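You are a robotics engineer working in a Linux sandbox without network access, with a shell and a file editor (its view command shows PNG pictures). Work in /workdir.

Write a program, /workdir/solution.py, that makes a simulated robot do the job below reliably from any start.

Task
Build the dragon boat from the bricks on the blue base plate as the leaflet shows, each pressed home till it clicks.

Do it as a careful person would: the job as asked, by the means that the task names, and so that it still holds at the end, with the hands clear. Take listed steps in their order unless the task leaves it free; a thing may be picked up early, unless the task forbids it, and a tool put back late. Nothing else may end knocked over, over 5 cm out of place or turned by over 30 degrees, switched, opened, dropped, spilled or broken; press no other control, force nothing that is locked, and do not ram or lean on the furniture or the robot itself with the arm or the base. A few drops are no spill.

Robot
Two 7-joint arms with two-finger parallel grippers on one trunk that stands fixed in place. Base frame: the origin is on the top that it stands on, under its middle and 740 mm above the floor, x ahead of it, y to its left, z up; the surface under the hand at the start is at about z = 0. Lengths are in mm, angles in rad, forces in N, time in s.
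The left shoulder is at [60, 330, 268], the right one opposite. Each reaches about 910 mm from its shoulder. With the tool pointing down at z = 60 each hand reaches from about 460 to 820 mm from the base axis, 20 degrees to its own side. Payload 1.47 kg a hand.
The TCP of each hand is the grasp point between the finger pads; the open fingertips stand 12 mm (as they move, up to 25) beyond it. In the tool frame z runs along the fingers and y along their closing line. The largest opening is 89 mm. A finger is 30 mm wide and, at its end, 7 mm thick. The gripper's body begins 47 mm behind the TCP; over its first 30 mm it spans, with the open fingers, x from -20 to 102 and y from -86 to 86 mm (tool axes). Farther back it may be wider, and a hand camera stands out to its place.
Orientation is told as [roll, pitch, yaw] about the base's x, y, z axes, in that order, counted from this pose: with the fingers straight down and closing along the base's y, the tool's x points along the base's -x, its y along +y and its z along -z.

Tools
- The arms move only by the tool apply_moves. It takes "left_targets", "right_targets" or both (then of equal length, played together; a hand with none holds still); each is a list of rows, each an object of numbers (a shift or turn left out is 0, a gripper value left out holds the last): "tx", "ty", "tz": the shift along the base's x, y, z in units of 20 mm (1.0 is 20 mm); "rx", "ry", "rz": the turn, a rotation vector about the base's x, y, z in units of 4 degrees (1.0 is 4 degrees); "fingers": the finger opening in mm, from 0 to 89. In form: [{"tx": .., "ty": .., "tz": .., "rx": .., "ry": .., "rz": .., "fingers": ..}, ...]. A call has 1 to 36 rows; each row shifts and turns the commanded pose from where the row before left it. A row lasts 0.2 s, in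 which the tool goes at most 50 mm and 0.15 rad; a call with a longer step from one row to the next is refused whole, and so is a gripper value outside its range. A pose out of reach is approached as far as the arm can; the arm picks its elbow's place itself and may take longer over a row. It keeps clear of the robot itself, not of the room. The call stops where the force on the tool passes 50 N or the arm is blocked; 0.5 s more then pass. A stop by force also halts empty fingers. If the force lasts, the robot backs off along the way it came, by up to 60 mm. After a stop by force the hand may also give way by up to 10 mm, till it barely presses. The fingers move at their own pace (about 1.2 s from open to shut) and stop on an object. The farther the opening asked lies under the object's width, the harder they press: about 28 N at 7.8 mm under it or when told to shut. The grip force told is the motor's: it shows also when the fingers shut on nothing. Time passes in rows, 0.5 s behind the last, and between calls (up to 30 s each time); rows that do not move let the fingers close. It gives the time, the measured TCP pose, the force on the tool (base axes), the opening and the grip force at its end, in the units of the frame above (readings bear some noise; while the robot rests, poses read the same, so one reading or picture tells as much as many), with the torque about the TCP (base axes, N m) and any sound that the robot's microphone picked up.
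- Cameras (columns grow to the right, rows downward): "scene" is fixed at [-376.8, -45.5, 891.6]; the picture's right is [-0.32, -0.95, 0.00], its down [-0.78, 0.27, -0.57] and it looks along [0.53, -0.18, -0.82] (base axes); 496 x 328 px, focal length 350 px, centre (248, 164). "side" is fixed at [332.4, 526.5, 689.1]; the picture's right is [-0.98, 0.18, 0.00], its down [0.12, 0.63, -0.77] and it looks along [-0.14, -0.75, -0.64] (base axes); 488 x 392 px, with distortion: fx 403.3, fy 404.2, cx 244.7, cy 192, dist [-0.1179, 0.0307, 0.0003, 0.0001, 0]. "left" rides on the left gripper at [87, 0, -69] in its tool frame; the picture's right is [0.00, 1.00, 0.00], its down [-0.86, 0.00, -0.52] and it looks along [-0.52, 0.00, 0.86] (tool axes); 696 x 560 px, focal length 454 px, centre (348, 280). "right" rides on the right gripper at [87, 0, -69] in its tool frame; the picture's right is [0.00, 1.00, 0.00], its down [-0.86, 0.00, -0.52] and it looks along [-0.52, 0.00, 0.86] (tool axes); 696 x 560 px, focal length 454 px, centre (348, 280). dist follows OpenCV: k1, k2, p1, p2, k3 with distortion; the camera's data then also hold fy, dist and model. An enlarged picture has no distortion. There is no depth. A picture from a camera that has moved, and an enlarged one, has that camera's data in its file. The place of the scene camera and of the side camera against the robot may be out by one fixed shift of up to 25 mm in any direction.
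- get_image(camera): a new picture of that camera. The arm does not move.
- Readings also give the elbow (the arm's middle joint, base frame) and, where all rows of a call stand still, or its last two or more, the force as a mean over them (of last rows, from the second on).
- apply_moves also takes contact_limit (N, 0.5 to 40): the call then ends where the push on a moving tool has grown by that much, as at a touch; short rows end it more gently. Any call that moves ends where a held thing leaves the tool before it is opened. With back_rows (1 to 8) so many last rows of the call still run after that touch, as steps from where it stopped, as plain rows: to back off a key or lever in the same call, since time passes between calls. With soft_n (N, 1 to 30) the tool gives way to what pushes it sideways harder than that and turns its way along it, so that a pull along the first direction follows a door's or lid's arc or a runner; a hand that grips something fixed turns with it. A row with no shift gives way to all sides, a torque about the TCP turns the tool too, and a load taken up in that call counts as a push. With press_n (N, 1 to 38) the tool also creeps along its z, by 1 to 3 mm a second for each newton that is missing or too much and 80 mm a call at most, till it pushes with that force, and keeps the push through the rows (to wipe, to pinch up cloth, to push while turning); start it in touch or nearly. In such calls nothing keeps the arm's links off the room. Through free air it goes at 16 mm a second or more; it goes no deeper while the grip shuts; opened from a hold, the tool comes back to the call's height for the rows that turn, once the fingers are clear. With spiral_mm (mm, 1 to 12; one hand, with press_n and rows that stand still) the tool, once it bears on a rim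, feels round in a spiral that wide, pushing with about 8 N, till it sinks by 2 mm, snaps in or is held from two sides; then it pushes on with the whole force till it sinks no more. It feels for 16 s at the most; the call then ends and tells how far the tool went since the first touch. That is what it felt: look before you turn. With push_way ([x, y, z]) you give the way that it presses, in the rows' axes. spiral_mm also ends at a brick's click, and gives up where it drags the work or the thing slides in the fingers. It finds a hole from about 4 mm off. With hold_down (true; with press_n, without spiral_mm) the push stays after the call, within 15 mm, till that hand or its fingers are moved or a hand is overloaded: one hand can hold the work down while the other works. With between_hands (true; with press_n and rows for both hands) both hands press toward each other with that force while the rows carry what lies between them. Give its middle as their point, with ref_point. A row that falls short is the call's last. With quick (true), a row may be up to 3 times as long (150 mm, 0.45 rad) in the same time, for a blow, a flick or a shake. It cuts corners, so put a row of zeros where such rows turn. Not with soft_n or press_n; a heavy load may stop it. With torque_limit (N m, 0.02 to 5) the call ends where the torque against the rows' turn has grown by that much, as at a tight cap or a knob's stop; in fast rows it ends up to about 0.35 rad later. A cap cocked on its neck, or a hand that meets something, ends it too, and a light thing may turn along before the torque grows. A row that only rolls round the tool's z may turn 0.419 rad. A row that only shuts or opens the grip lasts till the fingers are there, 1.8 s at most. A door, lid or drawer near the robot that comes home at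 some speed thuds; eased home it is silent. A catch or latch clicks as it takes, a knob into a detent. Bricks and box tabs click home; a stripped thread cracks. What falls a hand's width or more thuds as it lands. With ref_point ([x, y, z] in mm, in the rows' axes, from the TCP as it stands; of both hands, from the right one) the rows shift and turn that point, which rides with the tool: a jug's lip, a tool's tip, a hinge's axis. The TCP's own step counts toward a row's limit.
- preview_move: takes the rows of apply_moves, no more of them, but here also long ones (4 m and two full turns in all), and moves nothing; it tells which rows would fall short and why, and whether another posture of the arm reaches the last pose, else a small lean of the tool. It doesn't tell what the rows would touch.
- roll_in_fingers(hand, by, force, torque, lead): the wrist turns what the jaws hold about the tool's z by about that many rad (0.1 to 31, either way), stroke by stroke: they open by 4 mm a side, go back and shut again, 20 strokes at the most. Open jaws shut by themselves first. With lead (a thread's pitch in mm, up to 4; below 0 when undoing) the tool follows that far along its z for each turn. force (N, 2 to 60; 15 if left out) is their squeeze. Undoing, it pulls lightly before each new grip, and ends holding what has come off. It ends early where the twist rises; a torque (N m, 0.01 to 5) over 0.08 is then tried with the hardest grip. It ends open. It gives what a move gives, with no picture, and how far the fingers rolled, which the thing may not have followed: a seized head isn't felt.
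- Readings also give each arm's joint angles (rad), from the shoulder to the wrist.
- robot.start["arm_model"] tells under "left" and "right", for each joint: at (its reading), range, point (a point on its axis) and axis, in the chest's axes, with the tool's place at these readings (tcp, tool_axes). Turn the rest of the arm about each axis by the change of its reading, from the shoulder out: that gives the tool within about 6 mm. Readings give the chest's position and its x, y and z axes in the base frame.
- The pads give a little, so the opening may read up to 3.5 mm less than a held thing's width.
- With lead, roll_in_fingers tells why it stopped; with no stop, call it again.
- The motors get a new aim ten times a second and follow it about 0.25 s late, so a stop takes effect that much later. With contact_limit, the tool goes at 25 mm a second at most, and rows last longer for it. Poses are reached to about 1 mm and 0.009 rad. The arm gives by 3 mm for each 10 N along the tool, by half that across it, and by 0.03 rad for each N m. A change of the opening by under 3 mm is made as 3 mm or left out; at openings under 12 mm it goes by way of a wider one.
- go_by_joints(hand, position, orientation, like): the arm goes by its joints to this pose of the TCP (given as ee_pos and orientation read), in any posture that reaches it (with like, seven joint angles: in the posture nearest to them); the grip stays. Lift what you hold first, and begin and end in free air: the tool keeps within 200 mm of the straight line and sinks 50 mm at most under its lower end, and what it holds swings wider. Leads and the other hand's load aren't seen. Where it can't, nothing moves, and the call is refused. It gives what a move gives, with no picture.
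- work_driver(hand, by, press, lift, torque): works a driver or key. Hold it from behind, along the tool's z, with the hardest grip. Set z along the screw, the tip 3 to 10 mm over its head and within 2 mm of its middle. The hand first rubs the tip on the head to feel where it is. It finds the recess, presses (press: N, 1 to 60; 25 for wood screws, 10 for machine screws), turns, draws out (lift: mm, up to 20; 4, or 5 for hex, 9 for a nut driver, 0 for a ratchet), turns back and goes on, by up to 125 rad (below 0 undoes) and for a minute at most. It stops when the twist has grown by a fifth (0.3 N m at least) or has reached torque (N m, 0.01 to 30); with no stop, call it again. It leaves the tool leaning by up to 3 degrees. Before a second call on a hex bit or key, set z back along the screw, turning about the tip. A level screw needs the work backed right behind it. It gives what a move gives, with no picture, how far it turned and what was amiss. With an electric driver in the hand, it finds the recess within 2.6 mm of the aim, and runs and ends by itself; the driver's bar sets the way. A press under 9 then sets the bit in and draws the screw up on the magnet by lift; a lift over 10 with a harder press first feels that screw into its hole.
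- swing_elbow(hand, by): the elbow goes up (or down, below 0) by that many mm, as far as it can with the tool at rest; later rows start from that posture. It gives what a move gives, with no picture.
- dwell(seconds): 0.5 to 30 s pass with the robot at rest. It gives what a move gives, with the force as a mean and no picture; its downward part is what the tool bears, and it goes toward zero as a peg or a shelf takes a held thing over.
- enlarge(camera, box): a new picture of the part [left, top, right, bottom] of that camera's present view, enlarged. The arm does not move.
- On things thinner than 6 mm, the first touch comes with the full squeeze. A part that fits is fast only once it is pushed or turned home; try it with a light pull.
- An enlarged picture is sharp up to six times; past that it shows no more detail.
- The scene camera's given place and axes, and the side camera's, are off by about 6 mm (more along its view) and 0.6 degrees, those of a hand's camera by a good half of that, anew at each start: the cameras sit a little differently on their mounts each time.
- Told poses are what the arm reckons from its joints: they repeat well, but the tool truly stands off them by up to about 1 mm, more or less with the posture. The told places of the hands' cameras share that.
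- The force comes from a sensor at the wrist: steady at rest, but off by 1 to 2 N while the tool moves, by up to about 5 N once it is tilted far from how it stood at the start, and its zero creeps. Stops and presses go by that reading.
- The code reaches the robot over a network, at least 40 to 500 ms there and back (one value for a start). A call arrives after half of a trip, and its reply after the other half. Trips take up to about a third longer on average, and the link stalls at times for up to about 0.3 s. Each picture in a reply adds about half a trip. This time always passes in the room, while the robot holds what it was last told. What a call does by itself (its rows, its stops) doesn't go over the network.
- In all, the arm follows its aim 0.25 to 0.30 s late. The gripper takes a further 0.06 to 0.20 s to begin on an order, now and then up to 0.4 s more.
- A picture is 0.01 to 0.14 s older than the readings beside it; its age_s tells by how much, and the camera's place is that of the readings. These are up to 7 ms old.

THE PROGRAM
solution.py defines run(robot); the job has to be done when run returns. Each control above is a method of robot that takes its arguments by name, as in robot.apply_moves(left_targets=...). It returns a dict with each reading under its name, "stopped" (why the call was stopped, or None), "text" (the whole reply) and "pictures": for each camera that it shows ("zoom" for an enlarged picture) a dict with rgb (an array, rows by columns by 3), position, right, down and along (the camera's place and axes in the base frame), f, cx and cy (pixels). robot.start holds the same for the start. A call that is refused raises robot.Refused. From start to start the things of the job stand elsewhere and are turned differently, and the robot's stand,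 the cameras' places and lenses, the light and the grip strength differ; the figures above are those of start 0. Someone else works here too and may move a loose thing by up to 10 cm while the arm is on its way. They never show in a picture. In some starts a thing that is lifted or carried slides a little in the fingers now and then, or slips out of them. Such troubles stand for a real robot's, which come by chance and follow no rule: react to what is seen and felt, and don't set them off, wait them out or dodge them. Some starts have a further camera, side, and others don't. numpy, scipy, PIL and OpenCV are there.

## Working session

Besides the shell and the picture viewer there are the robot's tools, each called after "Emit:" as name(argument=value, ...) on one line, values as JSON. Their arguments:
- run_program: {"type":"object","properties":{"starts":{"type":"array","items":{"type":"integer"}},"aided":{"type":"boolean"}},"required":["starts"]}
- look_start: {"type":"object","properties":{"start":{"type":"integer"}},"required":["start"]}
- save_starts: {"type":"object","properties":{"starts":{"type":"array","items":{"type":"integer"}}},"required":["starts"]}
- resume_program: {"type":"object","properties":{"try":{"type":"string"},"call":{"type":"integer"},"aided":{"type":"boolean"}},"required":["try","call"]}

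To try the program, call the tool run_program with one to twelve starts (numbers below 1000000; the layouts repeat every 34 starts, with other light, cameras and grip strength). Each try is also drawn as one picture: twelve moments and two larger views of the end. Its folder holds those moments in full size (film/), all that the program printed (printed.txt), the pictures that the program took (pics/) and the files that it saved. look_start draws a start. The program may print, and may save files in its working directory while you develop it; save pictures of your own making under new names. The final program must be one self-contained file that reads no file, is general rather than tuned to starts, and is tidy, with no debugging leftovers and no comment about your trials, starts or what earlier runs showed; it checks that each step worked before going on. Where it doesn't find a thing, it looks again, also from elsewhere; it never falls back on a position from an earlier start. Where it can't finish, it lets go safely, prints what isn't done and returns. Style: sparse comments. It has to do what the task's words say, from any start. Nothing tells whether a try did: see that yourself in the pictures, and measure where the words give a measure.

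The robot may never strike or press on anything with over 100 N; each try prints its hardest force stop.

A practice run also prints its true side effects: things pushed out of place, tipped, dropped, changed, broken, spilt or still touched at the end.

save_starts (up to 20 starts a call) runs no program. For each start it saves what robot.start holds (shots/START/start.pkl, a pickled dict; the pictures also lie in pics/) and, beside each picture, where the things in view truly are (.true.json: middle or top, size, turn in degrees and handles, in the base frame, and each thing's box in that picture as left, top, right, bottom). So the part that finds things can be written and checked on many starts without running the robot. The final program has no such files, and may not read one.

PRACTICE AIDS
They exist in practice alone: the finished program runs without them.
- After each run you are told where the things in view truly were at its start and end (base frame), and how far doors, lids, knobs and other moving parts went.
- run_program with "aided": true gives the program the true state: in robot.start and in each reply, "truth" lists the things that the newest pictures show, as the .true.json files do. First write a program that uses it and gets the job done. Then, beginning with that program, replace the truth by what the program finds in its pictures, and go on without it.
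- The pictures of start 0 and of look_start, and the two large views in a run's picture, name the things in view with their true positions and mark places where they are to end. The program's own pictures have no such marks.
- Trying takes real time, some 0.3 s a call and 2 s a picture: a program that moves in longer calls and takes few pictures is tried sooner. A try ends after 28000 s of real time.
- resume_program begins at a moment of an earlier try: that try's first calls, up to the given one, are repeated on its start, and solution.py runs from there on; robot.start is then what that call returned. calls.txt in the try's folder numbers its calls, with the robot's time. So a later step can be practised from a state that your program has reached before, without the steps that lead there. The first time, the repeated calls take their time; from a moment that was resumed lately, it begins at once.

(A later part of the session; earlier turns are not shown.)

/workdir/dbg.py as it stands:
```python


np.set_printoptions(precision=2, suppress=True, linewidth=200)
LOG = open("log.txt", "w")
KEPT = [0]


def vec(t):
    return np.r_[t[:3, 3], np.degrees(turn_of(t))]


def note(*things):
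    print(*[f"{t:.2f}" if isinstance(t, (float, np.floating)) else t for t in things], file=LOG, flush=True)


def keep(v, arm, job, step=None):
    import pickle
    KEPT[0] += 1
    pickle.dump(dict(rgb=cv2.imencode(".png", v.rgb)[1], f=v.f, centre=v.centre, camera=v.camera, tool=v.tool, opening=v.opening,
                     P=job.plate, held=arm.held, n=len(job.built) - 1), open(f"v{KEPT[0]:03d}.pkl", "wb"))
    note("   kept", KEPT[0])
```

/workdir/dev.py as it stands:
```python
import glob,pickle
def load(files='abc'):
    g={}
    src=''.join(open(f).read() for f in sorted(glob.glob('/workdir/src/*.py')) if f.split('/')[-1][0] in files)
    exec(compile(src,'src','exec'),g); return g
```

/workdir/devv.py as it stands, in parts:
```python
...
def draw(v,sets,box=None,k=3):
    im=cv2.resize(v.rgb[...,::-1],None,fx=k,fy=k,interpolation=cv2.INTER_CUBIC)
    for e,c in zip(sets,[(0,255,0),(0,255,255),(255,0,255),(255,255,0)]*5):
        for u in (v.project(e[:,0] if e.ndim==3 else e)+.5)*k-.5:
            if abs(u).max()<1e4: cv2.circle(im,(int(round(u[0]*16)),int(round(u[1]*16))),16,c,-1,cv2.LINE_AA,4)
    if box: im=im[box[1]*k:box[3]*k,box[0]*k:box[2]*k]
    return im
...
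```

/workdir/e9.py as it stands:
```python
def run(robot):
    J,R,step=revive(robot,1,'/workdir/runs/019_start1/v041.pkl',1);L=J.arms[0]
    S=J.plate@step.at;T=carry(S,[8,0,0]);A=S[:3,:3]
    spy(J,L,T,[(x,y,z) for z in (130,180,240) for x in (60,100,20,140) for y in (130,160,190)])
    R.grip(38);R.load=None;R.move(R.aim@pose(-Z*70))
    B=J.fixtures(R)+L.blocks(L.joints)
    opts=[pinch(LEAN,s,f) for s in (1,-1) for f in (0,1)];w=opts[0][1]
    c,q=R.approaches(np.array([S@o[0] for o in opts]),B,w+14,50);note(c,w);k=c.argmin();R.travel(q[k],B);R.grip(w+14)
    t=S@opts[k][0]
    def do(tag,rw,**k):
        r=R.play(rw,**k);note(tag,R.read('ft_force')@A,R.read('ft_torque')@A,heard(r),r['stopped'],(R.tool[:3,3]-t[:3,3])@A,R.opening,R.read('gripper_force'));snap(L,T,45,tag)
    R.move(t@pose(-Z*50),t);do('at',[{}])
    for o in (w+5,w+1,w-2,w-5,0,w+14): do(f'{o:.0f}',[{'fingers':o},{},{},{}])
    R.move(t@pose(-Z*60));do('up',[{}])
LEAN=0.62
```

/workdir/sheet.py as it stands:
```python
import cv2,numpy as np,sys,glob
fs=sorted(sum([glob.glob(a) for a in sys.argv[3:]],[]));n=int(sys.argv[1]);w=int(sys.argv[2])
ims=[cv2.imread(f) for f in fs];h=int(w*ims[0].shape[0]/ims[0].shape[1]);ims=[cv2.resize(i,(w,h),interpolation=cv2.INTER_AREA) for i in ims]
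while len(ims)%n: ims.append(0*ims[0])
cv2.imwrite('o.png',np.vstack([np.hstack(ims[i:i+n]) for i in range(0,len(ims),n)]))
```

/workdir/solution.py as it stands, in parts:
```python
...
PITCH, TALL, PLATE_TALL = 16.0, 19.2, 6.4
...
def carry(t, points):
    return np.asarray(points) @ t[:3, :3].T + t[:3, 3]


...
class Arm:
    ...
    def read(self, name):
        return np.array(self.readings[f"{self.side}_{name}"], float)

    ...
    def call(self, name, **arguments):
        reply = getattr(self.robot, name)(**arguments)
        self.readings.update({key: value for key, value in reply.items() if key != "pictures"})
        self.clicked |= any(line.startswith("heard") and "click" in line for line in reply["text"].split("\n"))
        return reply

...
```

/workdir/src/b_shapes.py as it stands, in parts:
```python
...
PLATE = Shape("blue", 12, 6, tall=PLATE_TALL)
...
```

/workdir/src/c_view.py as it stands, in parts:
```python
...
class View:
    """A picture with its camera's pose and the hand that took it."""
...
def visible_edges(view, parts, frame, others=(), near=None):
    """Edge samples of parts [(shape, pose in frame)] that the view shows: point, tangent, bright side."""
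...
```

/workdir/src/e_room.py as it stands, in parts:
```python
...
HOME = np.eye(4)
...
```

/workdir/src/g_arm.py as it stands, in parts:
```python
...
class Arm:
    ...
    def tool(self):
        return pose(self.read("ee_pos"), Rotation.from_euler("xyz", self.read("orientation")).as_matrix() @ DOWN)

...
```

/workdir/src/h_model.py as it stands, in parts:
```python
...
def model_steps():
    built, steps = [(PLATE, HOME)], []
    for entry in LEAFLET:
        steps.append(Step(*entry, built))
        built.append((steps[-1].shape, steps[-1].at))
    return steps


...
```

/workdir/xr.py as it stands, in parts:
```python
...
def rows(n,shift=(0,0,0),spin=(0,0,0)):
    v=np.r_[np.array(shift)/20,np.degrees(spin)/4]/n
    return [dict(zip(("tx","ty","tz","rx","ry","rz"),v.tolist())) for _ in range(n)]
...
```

View /workdir/o.png

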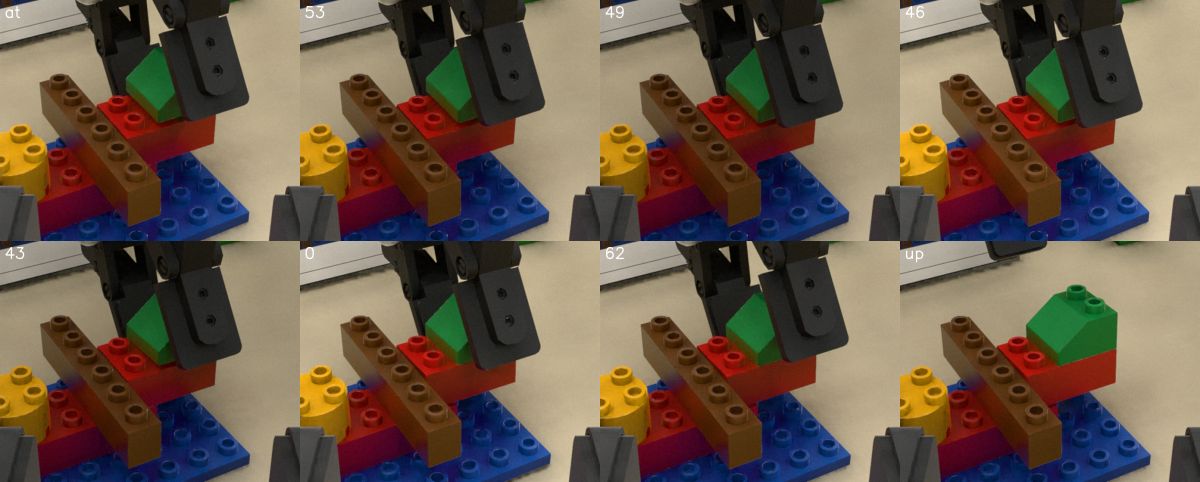

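```bash
cd /workdir
python - <<'EOF'
s=open('e9.py').read()
s=s.replace("""    for o in (w+5,w+1,w-2,w-5,0,w+14): do(f'{o:.0f}',[{'fingers':o},{},{},{}])
""","""    side=(1,1,-1,-1)[k];ref=(carry(S,[-4,side*15.9,-TALL])-t[:3,3]).tolist()
    do('light',[{'fingers':w-4},{},{},{}])
    for o in (w-7,w-10,w-13,0):
        rw=rows(1,A@[0,0,0],A@[side*0.016,0,0]);rw[0]['fingers']=o
        do(f'{o:.0f}',rw+[{},{}],ref_point=ref)
        if R.clicked: break
    do('open',[{'fingers':w+14},{}])
""")
open('e9.py','w').write(s)
EOF
cat src/*.py dbg.py xr.py e9.py > solution.py
```

```text
(no output)
```

Emit:
resume_program(try="019_start1", call=332)

```text
start 1: the program ran to its end; ended at 513 s after 22 calls; force stops 0; side effects: none; picture: runs/024_start1/film.png
truly, at the start (base frame, mm): blue base plate middle [303.0, 55.0, 5.0], turned -90.0 degrees; red two-by-four brick middle [282.0, 280.0, 12.0], turned 103.0 degrees; red two-by-four brick middle [335.0, 424.0, 12.0], turned 73.0 degrees; red two-by-three brick middle [297.0, -148.0, 12.0], turned 86.0 degrees; red two-by-three brick middle [336.0, 529.0, 12.0], turned -140.0 degrees; yellow round brick middle [329.0, 190.0, 12.0], turned 140.0 degrees; brown one-by-six brick middle [206.0, 106.0, 12.0], turned -118.0 degrees; brown one-by-six brick middle [162.0, 202.0, 12.0], turned 1.0 degrees; green two-by-two sloped brick middle [110.0, -127.0, 12.0], turned 155.0 degrees; green two-by-two brick middle [483.0, -159.0, 12.0], turned -93.0 degrees; green two-by-three brick middle [190.0, -19.0, 12.0], turned 118.0 degrees; orange two-by-two sloped brick middle [208.0, -190.0, 12.0], turned 33.0 degrees; white round brick middle [277.0, 500.0, 12.0], turned -123.0 degrees; white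 round brick middle [355.0, 341.0, 12.0], turned 36.0 degrees; leaflet middle [571.0, 144.0, 133.0], turned -89.0 degrees
truly, at the end (base frame, mm): blue base plate middle [312.0, 67.0, 5.0], turned -89.0 degrees; red two-by-four brick middle [312.0, 35.0, 18.0], turned 91.0 degrees; red two-by-four brick middle [311.0, 99.0, 18.0], turned 91.0 degrees; red two-by-three brick middle [313.0, -5.0, 38.0], turned 91.0 degrees; red two-by-three brick middle [311.0, 123.0, 37.0], turned 91.0 degrees; yellow round brick middle [312.0, 67.0, 37.0], turned -179.0 degrees; brown one-by-six brick middle [312.0, 27.0, 37.0], turned 1.0 degrees; brown one-by-six brick middle [311.0, 91.0, 37.0], turned 1.0 degrees; green two-by-two sloped brick middle [314.0, -13.0, 57.0], turned 91.0 degrees; green two-by-two brick middle [483.0, -159.0, 12.0], turned -93.0 degrees; green two-by-three brick middle [190.0, -19.0, 12.0], turned 118.0 degrees; orange two-by-two sloped brick middle [208.0, -190.0, 12.0], turned 33.0 degrees; white round brick middle [277.0, 500.0, 12.0], turned -123.0 degrees; white round brick middle [355.0, 341.0, 12.0], turned 36.0 degrees; leaflet middle [571.0, 144.0, 133.0], turned -89.0 degrees
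```

```bash
cd /workdir && d=$(ls -d runs/024*); cat $d/log.txt
```

```text
[ inf  inf 0.05 0.05] 48.19
at [-0.01 -0.3  -0.4 ] [ 0.06 -0.03 -0.04] [] None [-0.4   0.29  0.07] 62.40 0.1
light [-0.01 -0.4  -0.3 ] [ 0.05 -0.04 -0.03] [] None [-0.5   0.29  0.07] 48.80 10.1
41 [-0.41 -0.39 -0.4 ] [ 0.07 -0.04 -0.05] ['heard: click, pop'] None [-0.5   0.29 -0.33] 46.40 10.6
open [-0.2 -0.2 -0.3] [ 0.04 -0.05 -0.05] [] None [-0.5   0.29 -0.43] 62.40 0.0
up [-0.  -0.2 -0.3] [ 0.03 -0.03 -0.04] [] None [ -0.11 -34.    48.48] 62.40 0.1
```

```bash
cd /workdir && python - <<'EOF'
s=open('e9.py').read()
a=s.index("    for o in (w-7");b=s.index("    do('open'")
s=s[:a]+"""    do('lift',rows(2,[0,0,1.2])+[{}]*2)
    do('roll',rows(2,[0,0,0],A@[side*0.028,0,0])+[{}]*2,ref_point=ref)
    for o in (w-7,w-10,w-13,0):
        do(f'{o:.0f}',[{'fingers':o},{},{}])
        if R.clicked: break
"""+s[b:]
s=s.replace("do('up',[{}])","""do('up',[{}])
    note([t for t in R.call('get_image',camera='left')['truth'] if 'two-by-three' in t['name'] and 'red' in t['name']])""")
open('e9.py','w').write(s)
EOF
cat src/*.py dbg.py xr.py e9.py > solution.py
```

```text
(no output)
```

Emit:
resume_program(try="019_start1", call=332, aided=true)

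```text
start 1: the program ran to its end; ended at 529 s after 29 calls; force stops 0; side effects: none; picture: runs/025_start1/film.png
truly, at the start (base frame, mm): blue base plate middle [303.0, 55.0, 5.0], turned -90.0 degrees; red two-by-four brick middle [282.0, 280.0, 12.0], turned 103.0 degrees; red two-by-four brick middle [335.0, 424.0, 12.0], turned 73.0 degrees; red two-by-three brick middle [297.0, -148.0, 12.0], turned 86.0 degrees; red two-by-three brick middle [336.0, 529.0, 12.0], turned -140.0 degrees; yellow round brick middle [329.0, 190.0, 12.0], turned 140.0 degrees; brown one-by-six brick middle [206.0, 106.0, 12.0], turned -118.0 degrees; brown one-by-six brick middle [162.0, 202.0, 12.0], turned 1.0 degrees; green two-by-two sloped brick middle [110.0, -127.0, 12.0], turned 155.0 degrees; green two-by-two brick middle [483.0, -159.0, 12.0], turned -93.0 degrees; green two-by-three brick middle [190.0, -19.0, 12.0], turned 118.0 degrees; orange two-by-two sloped brick middle [208.0, -190.0, 12.0], turned 33.0 degrees; white round brick middle [277.0, 500.0, 12.0], turned -123.0 degrees; white round brick middle [355.0, 341.0, 12.0], turned 36.0 degrees; leaflet middle [571.0, 144.0, 133.0], turned -89.0 degrees
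truly, at the end (base frame, mm): blue base plate middle [310.0, 67.0, 5.0], turned -89.0 degrees; red two-by-four brick middle [311.0, 35.0, 18.0], turned 91.0 degrees; red two-by-four brick middle [310.0, 99.0, 18.0], turned 91.0 degrees; red two-by-three brick middle [311.0, -5.0, 37.0], turned 91.0 degrees; red two-by-three brick middle [310.0, 123.0, 37.0], turned 91.0 degrees; yellow round brick middle [310.0, 67.0, 37.0], turned -179.0 degrees; brown one-by-six brick middle [311.0, 27.0, 37.0], turned 1.0 degrees; brown one-by-six brick middle [310.0, 91.0, 37.0], turned 1.0 degrees; green two-by-two sloped brick middle [312.0, -14.0, 57.0], turned 91.0 degrees; green two-by-two brick middle [483.0, -159.0, 12.0], turned -93.0 degrees; green two-by-three brick middle [190.0, -19.0, 12.0], turned 118.0 degrees; orange two-by-two sloped brick middle [208.0, -190.0, 12.0], turned 33.0 degrees; white round brick middle [277.0, 500.0, 12.0], turned -123.0 degrees; white round brick middle [355.0, 341.0, 12.0], turned 36.0 degrees; leaflet middle [571.0, 144.0, 133.0], turned -89.0 degrees
```

```bash
cd /workdir && d=$(ls -d runs/025*); cat $d/log.txt;  python sheet.py 4 380 "$d/s*.png"
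```

```text
[ inf  inf 0.05 0.05] 48.19
at [-0.1 -0.1 -0.5] [ 0.05 -0.04 -0.05] [] None [-0.7  -0.    0.17] 62.40 0.0
light [-0.21 -0.5  -0.1 ] [ 0.04 -0.03 -0.04] [] None [ 0.6  -0.02 -0.03] 48.80 10.2
lift [-0.21 -0.3  -1.2 ] [ 0.03 -0.01 -0.04] [] None [ 0.4  -0.22  0.77] 48.80 10.1
roll [-0.11 -0.3  -0.9 ] [ 0.08 -0.04 -0.05] [] None [-0.39  0.79  0.47] 48.80 9.8
41 [-0.21 -0.4  -0.9 ] [ 0.02 -0.04 -0.07] [] None [-0.39  0.79  0.17] 47.20 11.9
38 [-0.31 -0.2  -0.9 ] [-0.02 -0.01 -0.07] ['heard: click, pop'] None [-0.38  0.79  0.97] 46.40 23.8
open [-0.21 -0.4  -0.3 ] [ 0.06 -0.06 -0.04] ['heard: click'] None [-0.38  0.79  0.97] 62.00 0.0
up [-0.2 -0.3  0. ] [ 0.04 -0.05 -0.05] [] None [  0.   -34.    50.08] 62.00 0.1
[{'name': 'red two-by-three brick', 'centre': [311.0, -5.0, 37.0], 'size': [48.0, 32.0, 23.0], 'yaw': 91.0, 'tilt': 1, 'foot_top_z': [25.0, 49.0]}, {'name': 'red two-by-three brick', 'centre': [310.0, 123.0, 37.0], 'size': [48.0, 32.0, 23.0], 'yaw': 91.0, 'tilt': 0, 'foot_top_z': [26.0, 49.0]}]
```

```bash
cd /workdir
awk '/STEP white/{p=1} p' runs/019_start1/log.txt | grep -e kept -e STEP -e load | cut -c1-70;  awk '/STEP white/{p=1} p' runs/019_start5/log.txt | grep -e kept -e STEP | cut -c1-70
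cat > t16.py <<'EOF'
from devv import *
import glob
def ldv(f):
    d=pickle.load(open(f,'rb'));d['rgb']=cv2.imdecode(d['rgb'],1)
    return View(dict(rgb=d['rgb'],f=d['f'],cx=d['centre'][0]+.5,cy=d['centre'][1]+.5),d['camera'],d['tool'],d['opening']),d
def show(f):
    v,d=ldv(f);steps=model_steps();built=[(PLATE,HOME)]+[(s.shape,s.at) for s in steps[:d['n']]];sh=steps[d['n']].shape;at=v.tool@d['held']
    return draw(v,[visible_edges(v,[(sh,HOME)],at),visible_edges(v,built,d['P'],[(sh,at)])],k=1)
if __name__=='__main__':
    ims=[cv2.resize(show(f),(int(sys.argv[2]),int(int(sys.argv[2])*.8))) for f in sys.argv[3:]];n=int(sys.argv[1])
    while len(ims)%n: ims.append(0*ims[0])
    cv2.imwrite('o.png',np.vstack([np.hstack(ims[i:i+n]) for i in range(0,len(ims),n)]))
EOF
a=($(ls runs/019_start1/v*.pkl | tail -8)); b=($(ls runs/019_start5/v*.pkl | tail -9)); python t16.py 3 500 ${a[1]} ${a[5]} ${a[6]} ${b[1]} ${b[5]} ${b[7]}
```

```text
STEP white round left 3.48 lean 0 [  9.5    0.    31.99   0.   180.   
load [ 1.18 -0.06 -1.71 -0.02  0.14  0.  ] 0.57 15.60
load [ 1.18  0.13 -1.97  0.02  0.07  0.  ] 0.53 15.60
   kept 56
load [ 1.72 -0.07 -1.99  0.    0.01  0.  ] 0.43 15.60
   kept 57
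load [0.73 0.07 0.02 0.01 0.01 0.  ] 0.46 15.60
   kept 58
load [ 0.02  0.03 -1.    0.02  0.02  0.  ] 0.39 15.60
   kept 59
load [ 1.3 -0.1 -1.   0.   0.   0. ] 0.31 15.60
   kept 60
STEP white round left 5.79 lean 0 [   7.78    7.78   44.03   68.88 -16
load [ 0.45  0.47 -1.76 -0.16  0.27 -0.  ] 0.59 9.20
load [-0.86 -0.87 -2.01  0.01  0.01 -0.  ] 0.22 9.20
   kept 61
load [ 1.23  1.09 -1.    0.01  0.01  0.  ] 0.30 9.20
   kept 62
load [ 1.39  1.09 -2.    0.01  0.01  0.  ] 0.28 9.20
   kept 63
load [ 0.16  0.88 -2.    0.    0.01  0.  ] 0.30 9.20
   kept 64
load [ 1.61  1.74 -1.    0.    0.   -0.  ] 0.33 9.20
   kept 65
STEP white round right 3.19 lean 0 [  9.5   -0.    31.99 180.    -0.  
   kept 50
   kept 51
   kept 52
   kept 53
   kept 54
STEP white round left 5.95 lean 0 [   7.78    7.78   44.03   68.88 -16
   kept 55
   kept 56
   kept 57
   kept 58
   kept 59
```

View /workdir/o.png

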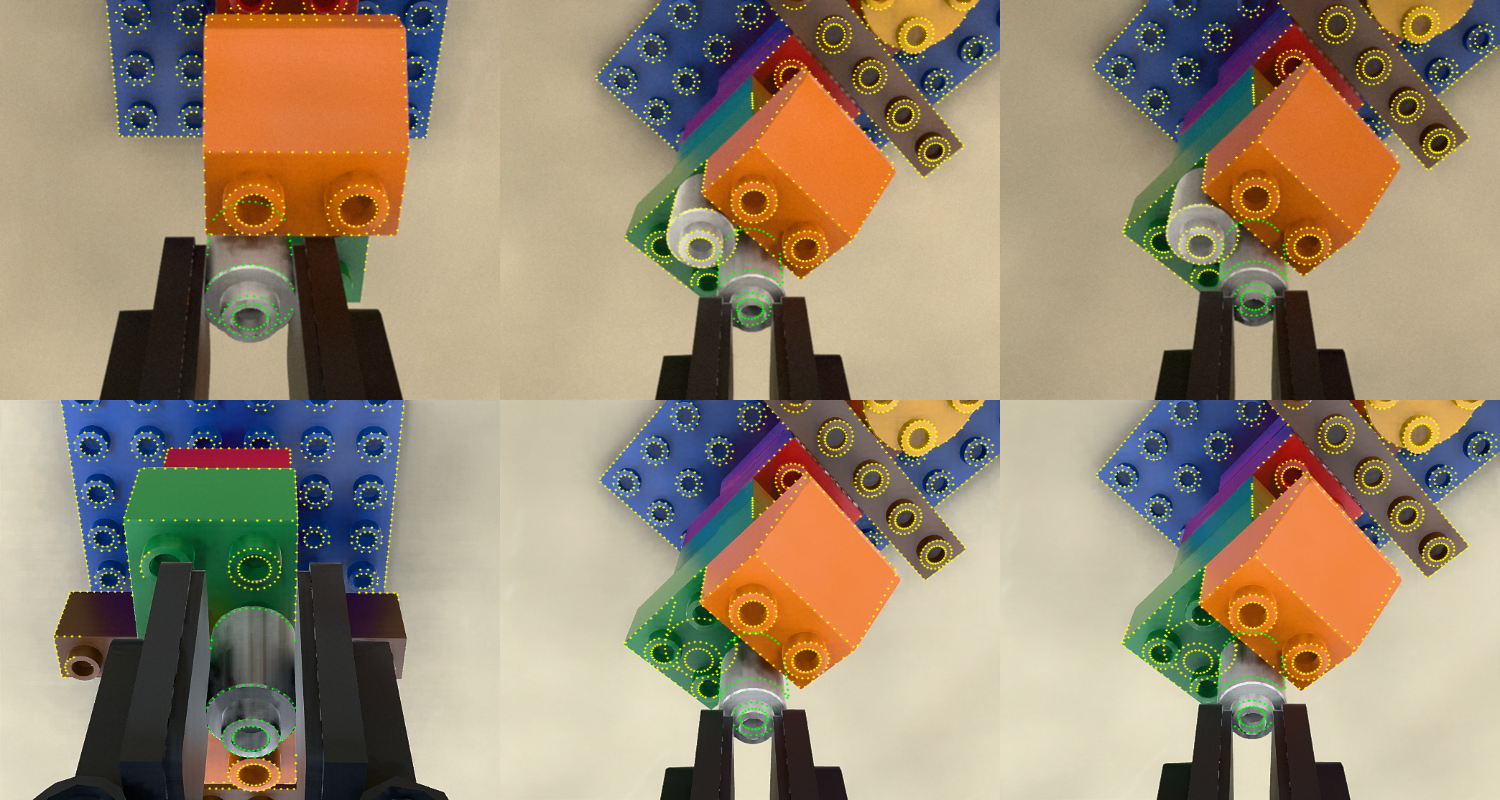

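```bash
cd /workdir && wc -l src/*.py *.py && cat src/a_base.py src/b_shapes.py
```

```text
    82 src/a_base.py
    84 src/b_shapes.py
   182 src/c_view.py
    64 src/d_chain.py
    98 src/e_room.py
    45 src/f_mount.py
   200 src/g_arm.py
   101 src/h_model.py
    43 src/k_scene.py
    26 src/l_search.py
   101 src/m_plan.py
   195 src/n_build.py
    21 dbg.py
     5 dev.py
    20 devv.py
    17 e1.py
    22 e2.py
    22 e3.py
     9 e4.py
    13 e5.py
    19 e6.py
    23 e7.py
    37 e8.py
    23 e9.py
    52 exlib.py
    21 ov.py
     5 sheet.py
  1304 solution.py
    23 t1.py
    18 t10.py
     7 t11.py
    11 t12.py
    15 t13.py
    35 t14.py
     4 t15.py
    12 t16.py
    10 t2.py
    46 t3.py
     6 t4.py
    30 t5.py
    18 t6.py
    15 t7.py
    24 t8.py
     9 t9.py
    49 x5.py
    39 xr.py
  3205 total
"""Build the brick dragon boat on the blue base plate."""
import cv2
import numpy as np
from scipy.optimize import least_squares, minimize
from scipy.spatial import ConvexHull
from scipy.spatial.transform import Rotation

PITCH, TALL, PLATE_TALL = 16.0, 19.2, 6.4
STUD_TALL, STUD_R, BORE_R, PLAY, BEVEL, LIP = 4.2, 4.65, 2.95, 0.1, 0.15, 3.4
DOWN = np.diag([-1.0, 1.0, -1.0])
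X, Y, Z = np.eye(3)


class Trouble(Exception):
    """A step did not work out."""


def turn(vector):
    return Rotation.from_rotvec(vector).as_matrix()


def turn_of(matrix):
    return Rotation.from_matrix(matrix[:3, :3]).as_rotvec()


def pose(position=(0, 0, 0), axes=None):
    result = np.eye(4)
    result[:3, 3] = position
    if axes is not None:
        result[:3, :3] = axes
    return result


def flat(x, y, z=0.0, yaw=0.0):
    return pose((x, y, z), turn(Z * yaw))


def inverse(t):
    return pose(-t[:3, :3].T @ t[:3, 3], t[:3, :3].T)


def carry(t, points):
    return np.asarray(points) @ t[:3, :3].T + t[:3, 3]


def shifted(t, by):
    return pose(t[:3, 3] + by, t[:3, :3])


def yaw_of(t):
    return np.arctan2(t[1, 0], t[0, 0])


def tilt_of(t):
    return np.arccos(np.clip(t[2, 2], -1, 1))


def norm(v):
    return np.linalg.norm(v, axis=-1)


def unit(v):
    return v / np.maximum(norm(v), 1e-9)[..., None]


def wrap(angle, period=2 * np.pi):
    return (angle + period / 2) % period - period / 2


def grid(*axes):
    return np.stack(np.meshgrid(*axes, indexing="ij"), -1).reshape(-1, len(axes))


def span(half, step):
    return np.arange(-round(half / step), round(half / step) + 1) * float(step)


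def circle(count):
    angles = (np.arange(count) + 0.5) * 2 * np.pi / count
    return np.c_[np.cos(angles), np.sin(angles), 0 * angles]


class Shape:
    """A convex body with studs; the origin is the middle of its underside."""

    def __init__(self, colour, nx, ny, form="box", tall=TALL):
        self.colour, self.form, self.tall = colour, form, tall
        self.half = np.array([nx, ny]) * PITCH / 2 - PLAY
        self.symmetry = 1 if form == "slope" else 4 if nx == ny else 2
        a, b = self.half
        if form == "round":
            rim = circle(40) * a
            self.corners = np.r_[rim, rim + Z * tall]
        else:
            side = [(-a, 0), (a, 0), (-a, tall)]
            side += [(0, tall), (a, LIP)] if form == "slope" else [(a, tall)]
            self.corners = np.array([(x, y, z) for x, z in side for y in (-b, b)], float)
        self.cells = grid(np.arange(nx) - (nx - 1) / 2, np.arange(ny) - (ny - 1) / 2, [0]) * PITCH
        self.studs = self.cells[:ny if form == "slope" else None] + Z * (tall + STUD_TALL)
        self.outline = np.r_[self.corners, (self.studs[:, None] + circle(8) * STUD_R).reshape(-1, 3)]
        self.middle = Z * tall / 2
        hull = ConvexHull(self.corners)
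        self.planes = np.unique(hull.equations.round(5), axis=0)
        self._sample_edges(hull)

    def _sample_edges(self, hull):
        """Each sample: point, tangent, the normals of its two faces, and its bright side if known."""
        rows = []
        for i, (face, beside) in enumerate(zip(hull.simplices, hull.neighbors)):
            for k, j in enumerate(beside):
                n1, n2 = hull.equations[i, :3], hull.equations[j, :3]
                if j < i or n1 @ n2 > 0.9999:
                    continue
                start, end = self.corners[np.delete(face, k)] - (n1 + n2) * BEVEL * (1 - n1 @ n2)
                count = max(1, int(norm(end - start) / 2))
                rows += [(start + (end - start) * (s + 0.5) / count, unit(end - start), n1, n2, 0 * Z)
                         for s in range(count)]
        for stud in self.studs:
            for out in circle(12 if len(self.studs) > 20 else 24):
                along = np.cross(Z, out)
                rows += [(stud + out * STUD_R, along, Z, Z, -out), (stud + out * BORE_R, along, Z, Z, out)]
        self.samples = np.array(rows)

    def hides(self, points, eye, margin):
        """Which points (own frame) lie behind the body or a stud, seen from eye."""
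        hidden = ray_hits(self.planes, points, eye, margin)
        top = self.studs[0, 2]
        if eye[2] > top:
            for level in (top, top - STUD_TALL / 2):
                share = (level - points[:, 2]) / np.maximum(eye[2] - points[:, 2], 1e-6)
                at = (points + (eye - points) * share[:, None])[:, :2]
                first, last = self.studs[0, :2], self.studs[-1, :2]
                nearest = np.clip(first + np.round((at - first) / PITCH) * PITCH, first, last)
                hidden |= (points[:, 2] < level - 0.5) & (norm(at - nearest) < STUD_R + 0.6)
        return hidden


def ray_hits(planes, points, eye, margin=0.0):
    """Which lines from points to eye pass through the convex solid, grown by margin."""
    start = points @ planes[:, :3].T + planes[:, 3] - margin
    rate = planes[:, :3] @ eye + planes[:, 3] - margin - start
    rate = np.where(np.abs(rate) < 1e-9, 1e-9, rate)
    cross = -start / rate
    enter = np.where(rate < 0, cross, 0).max(1).clip(0)
    leave = np.where(rate > 0, cross, 1).min(1).clip(None, 1)
    return enter < leave


def box_planes(low, high):
    return np.c_[np.r_[np.eye(3), -np.eye(3)], np.r_[-np.array(high, float), low]]


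PLATE = Shape("blue", 12, 6, tall=PLATE_TALL)
SHAPES = {
    "red two-by-four": Shape("red", 4, 2),
    "red two-by-three": Shape("red", 3, 2),
    "yellow round": Shape("yellow", 2, 2, "round"),
    "brown one-by-six": Shape("brown", 6, 1),
    "green slope": Shape("green", 2, 2, "slope"),
    "green two-by-two": Shape("green", 2, 2),
    "green two-by-three": Shape("green", 3, 2),
    "orange slope": Shape("orange", 2, 2, "slope"),
    "white round": Shape("white", 1, 1, "round"),
}
```

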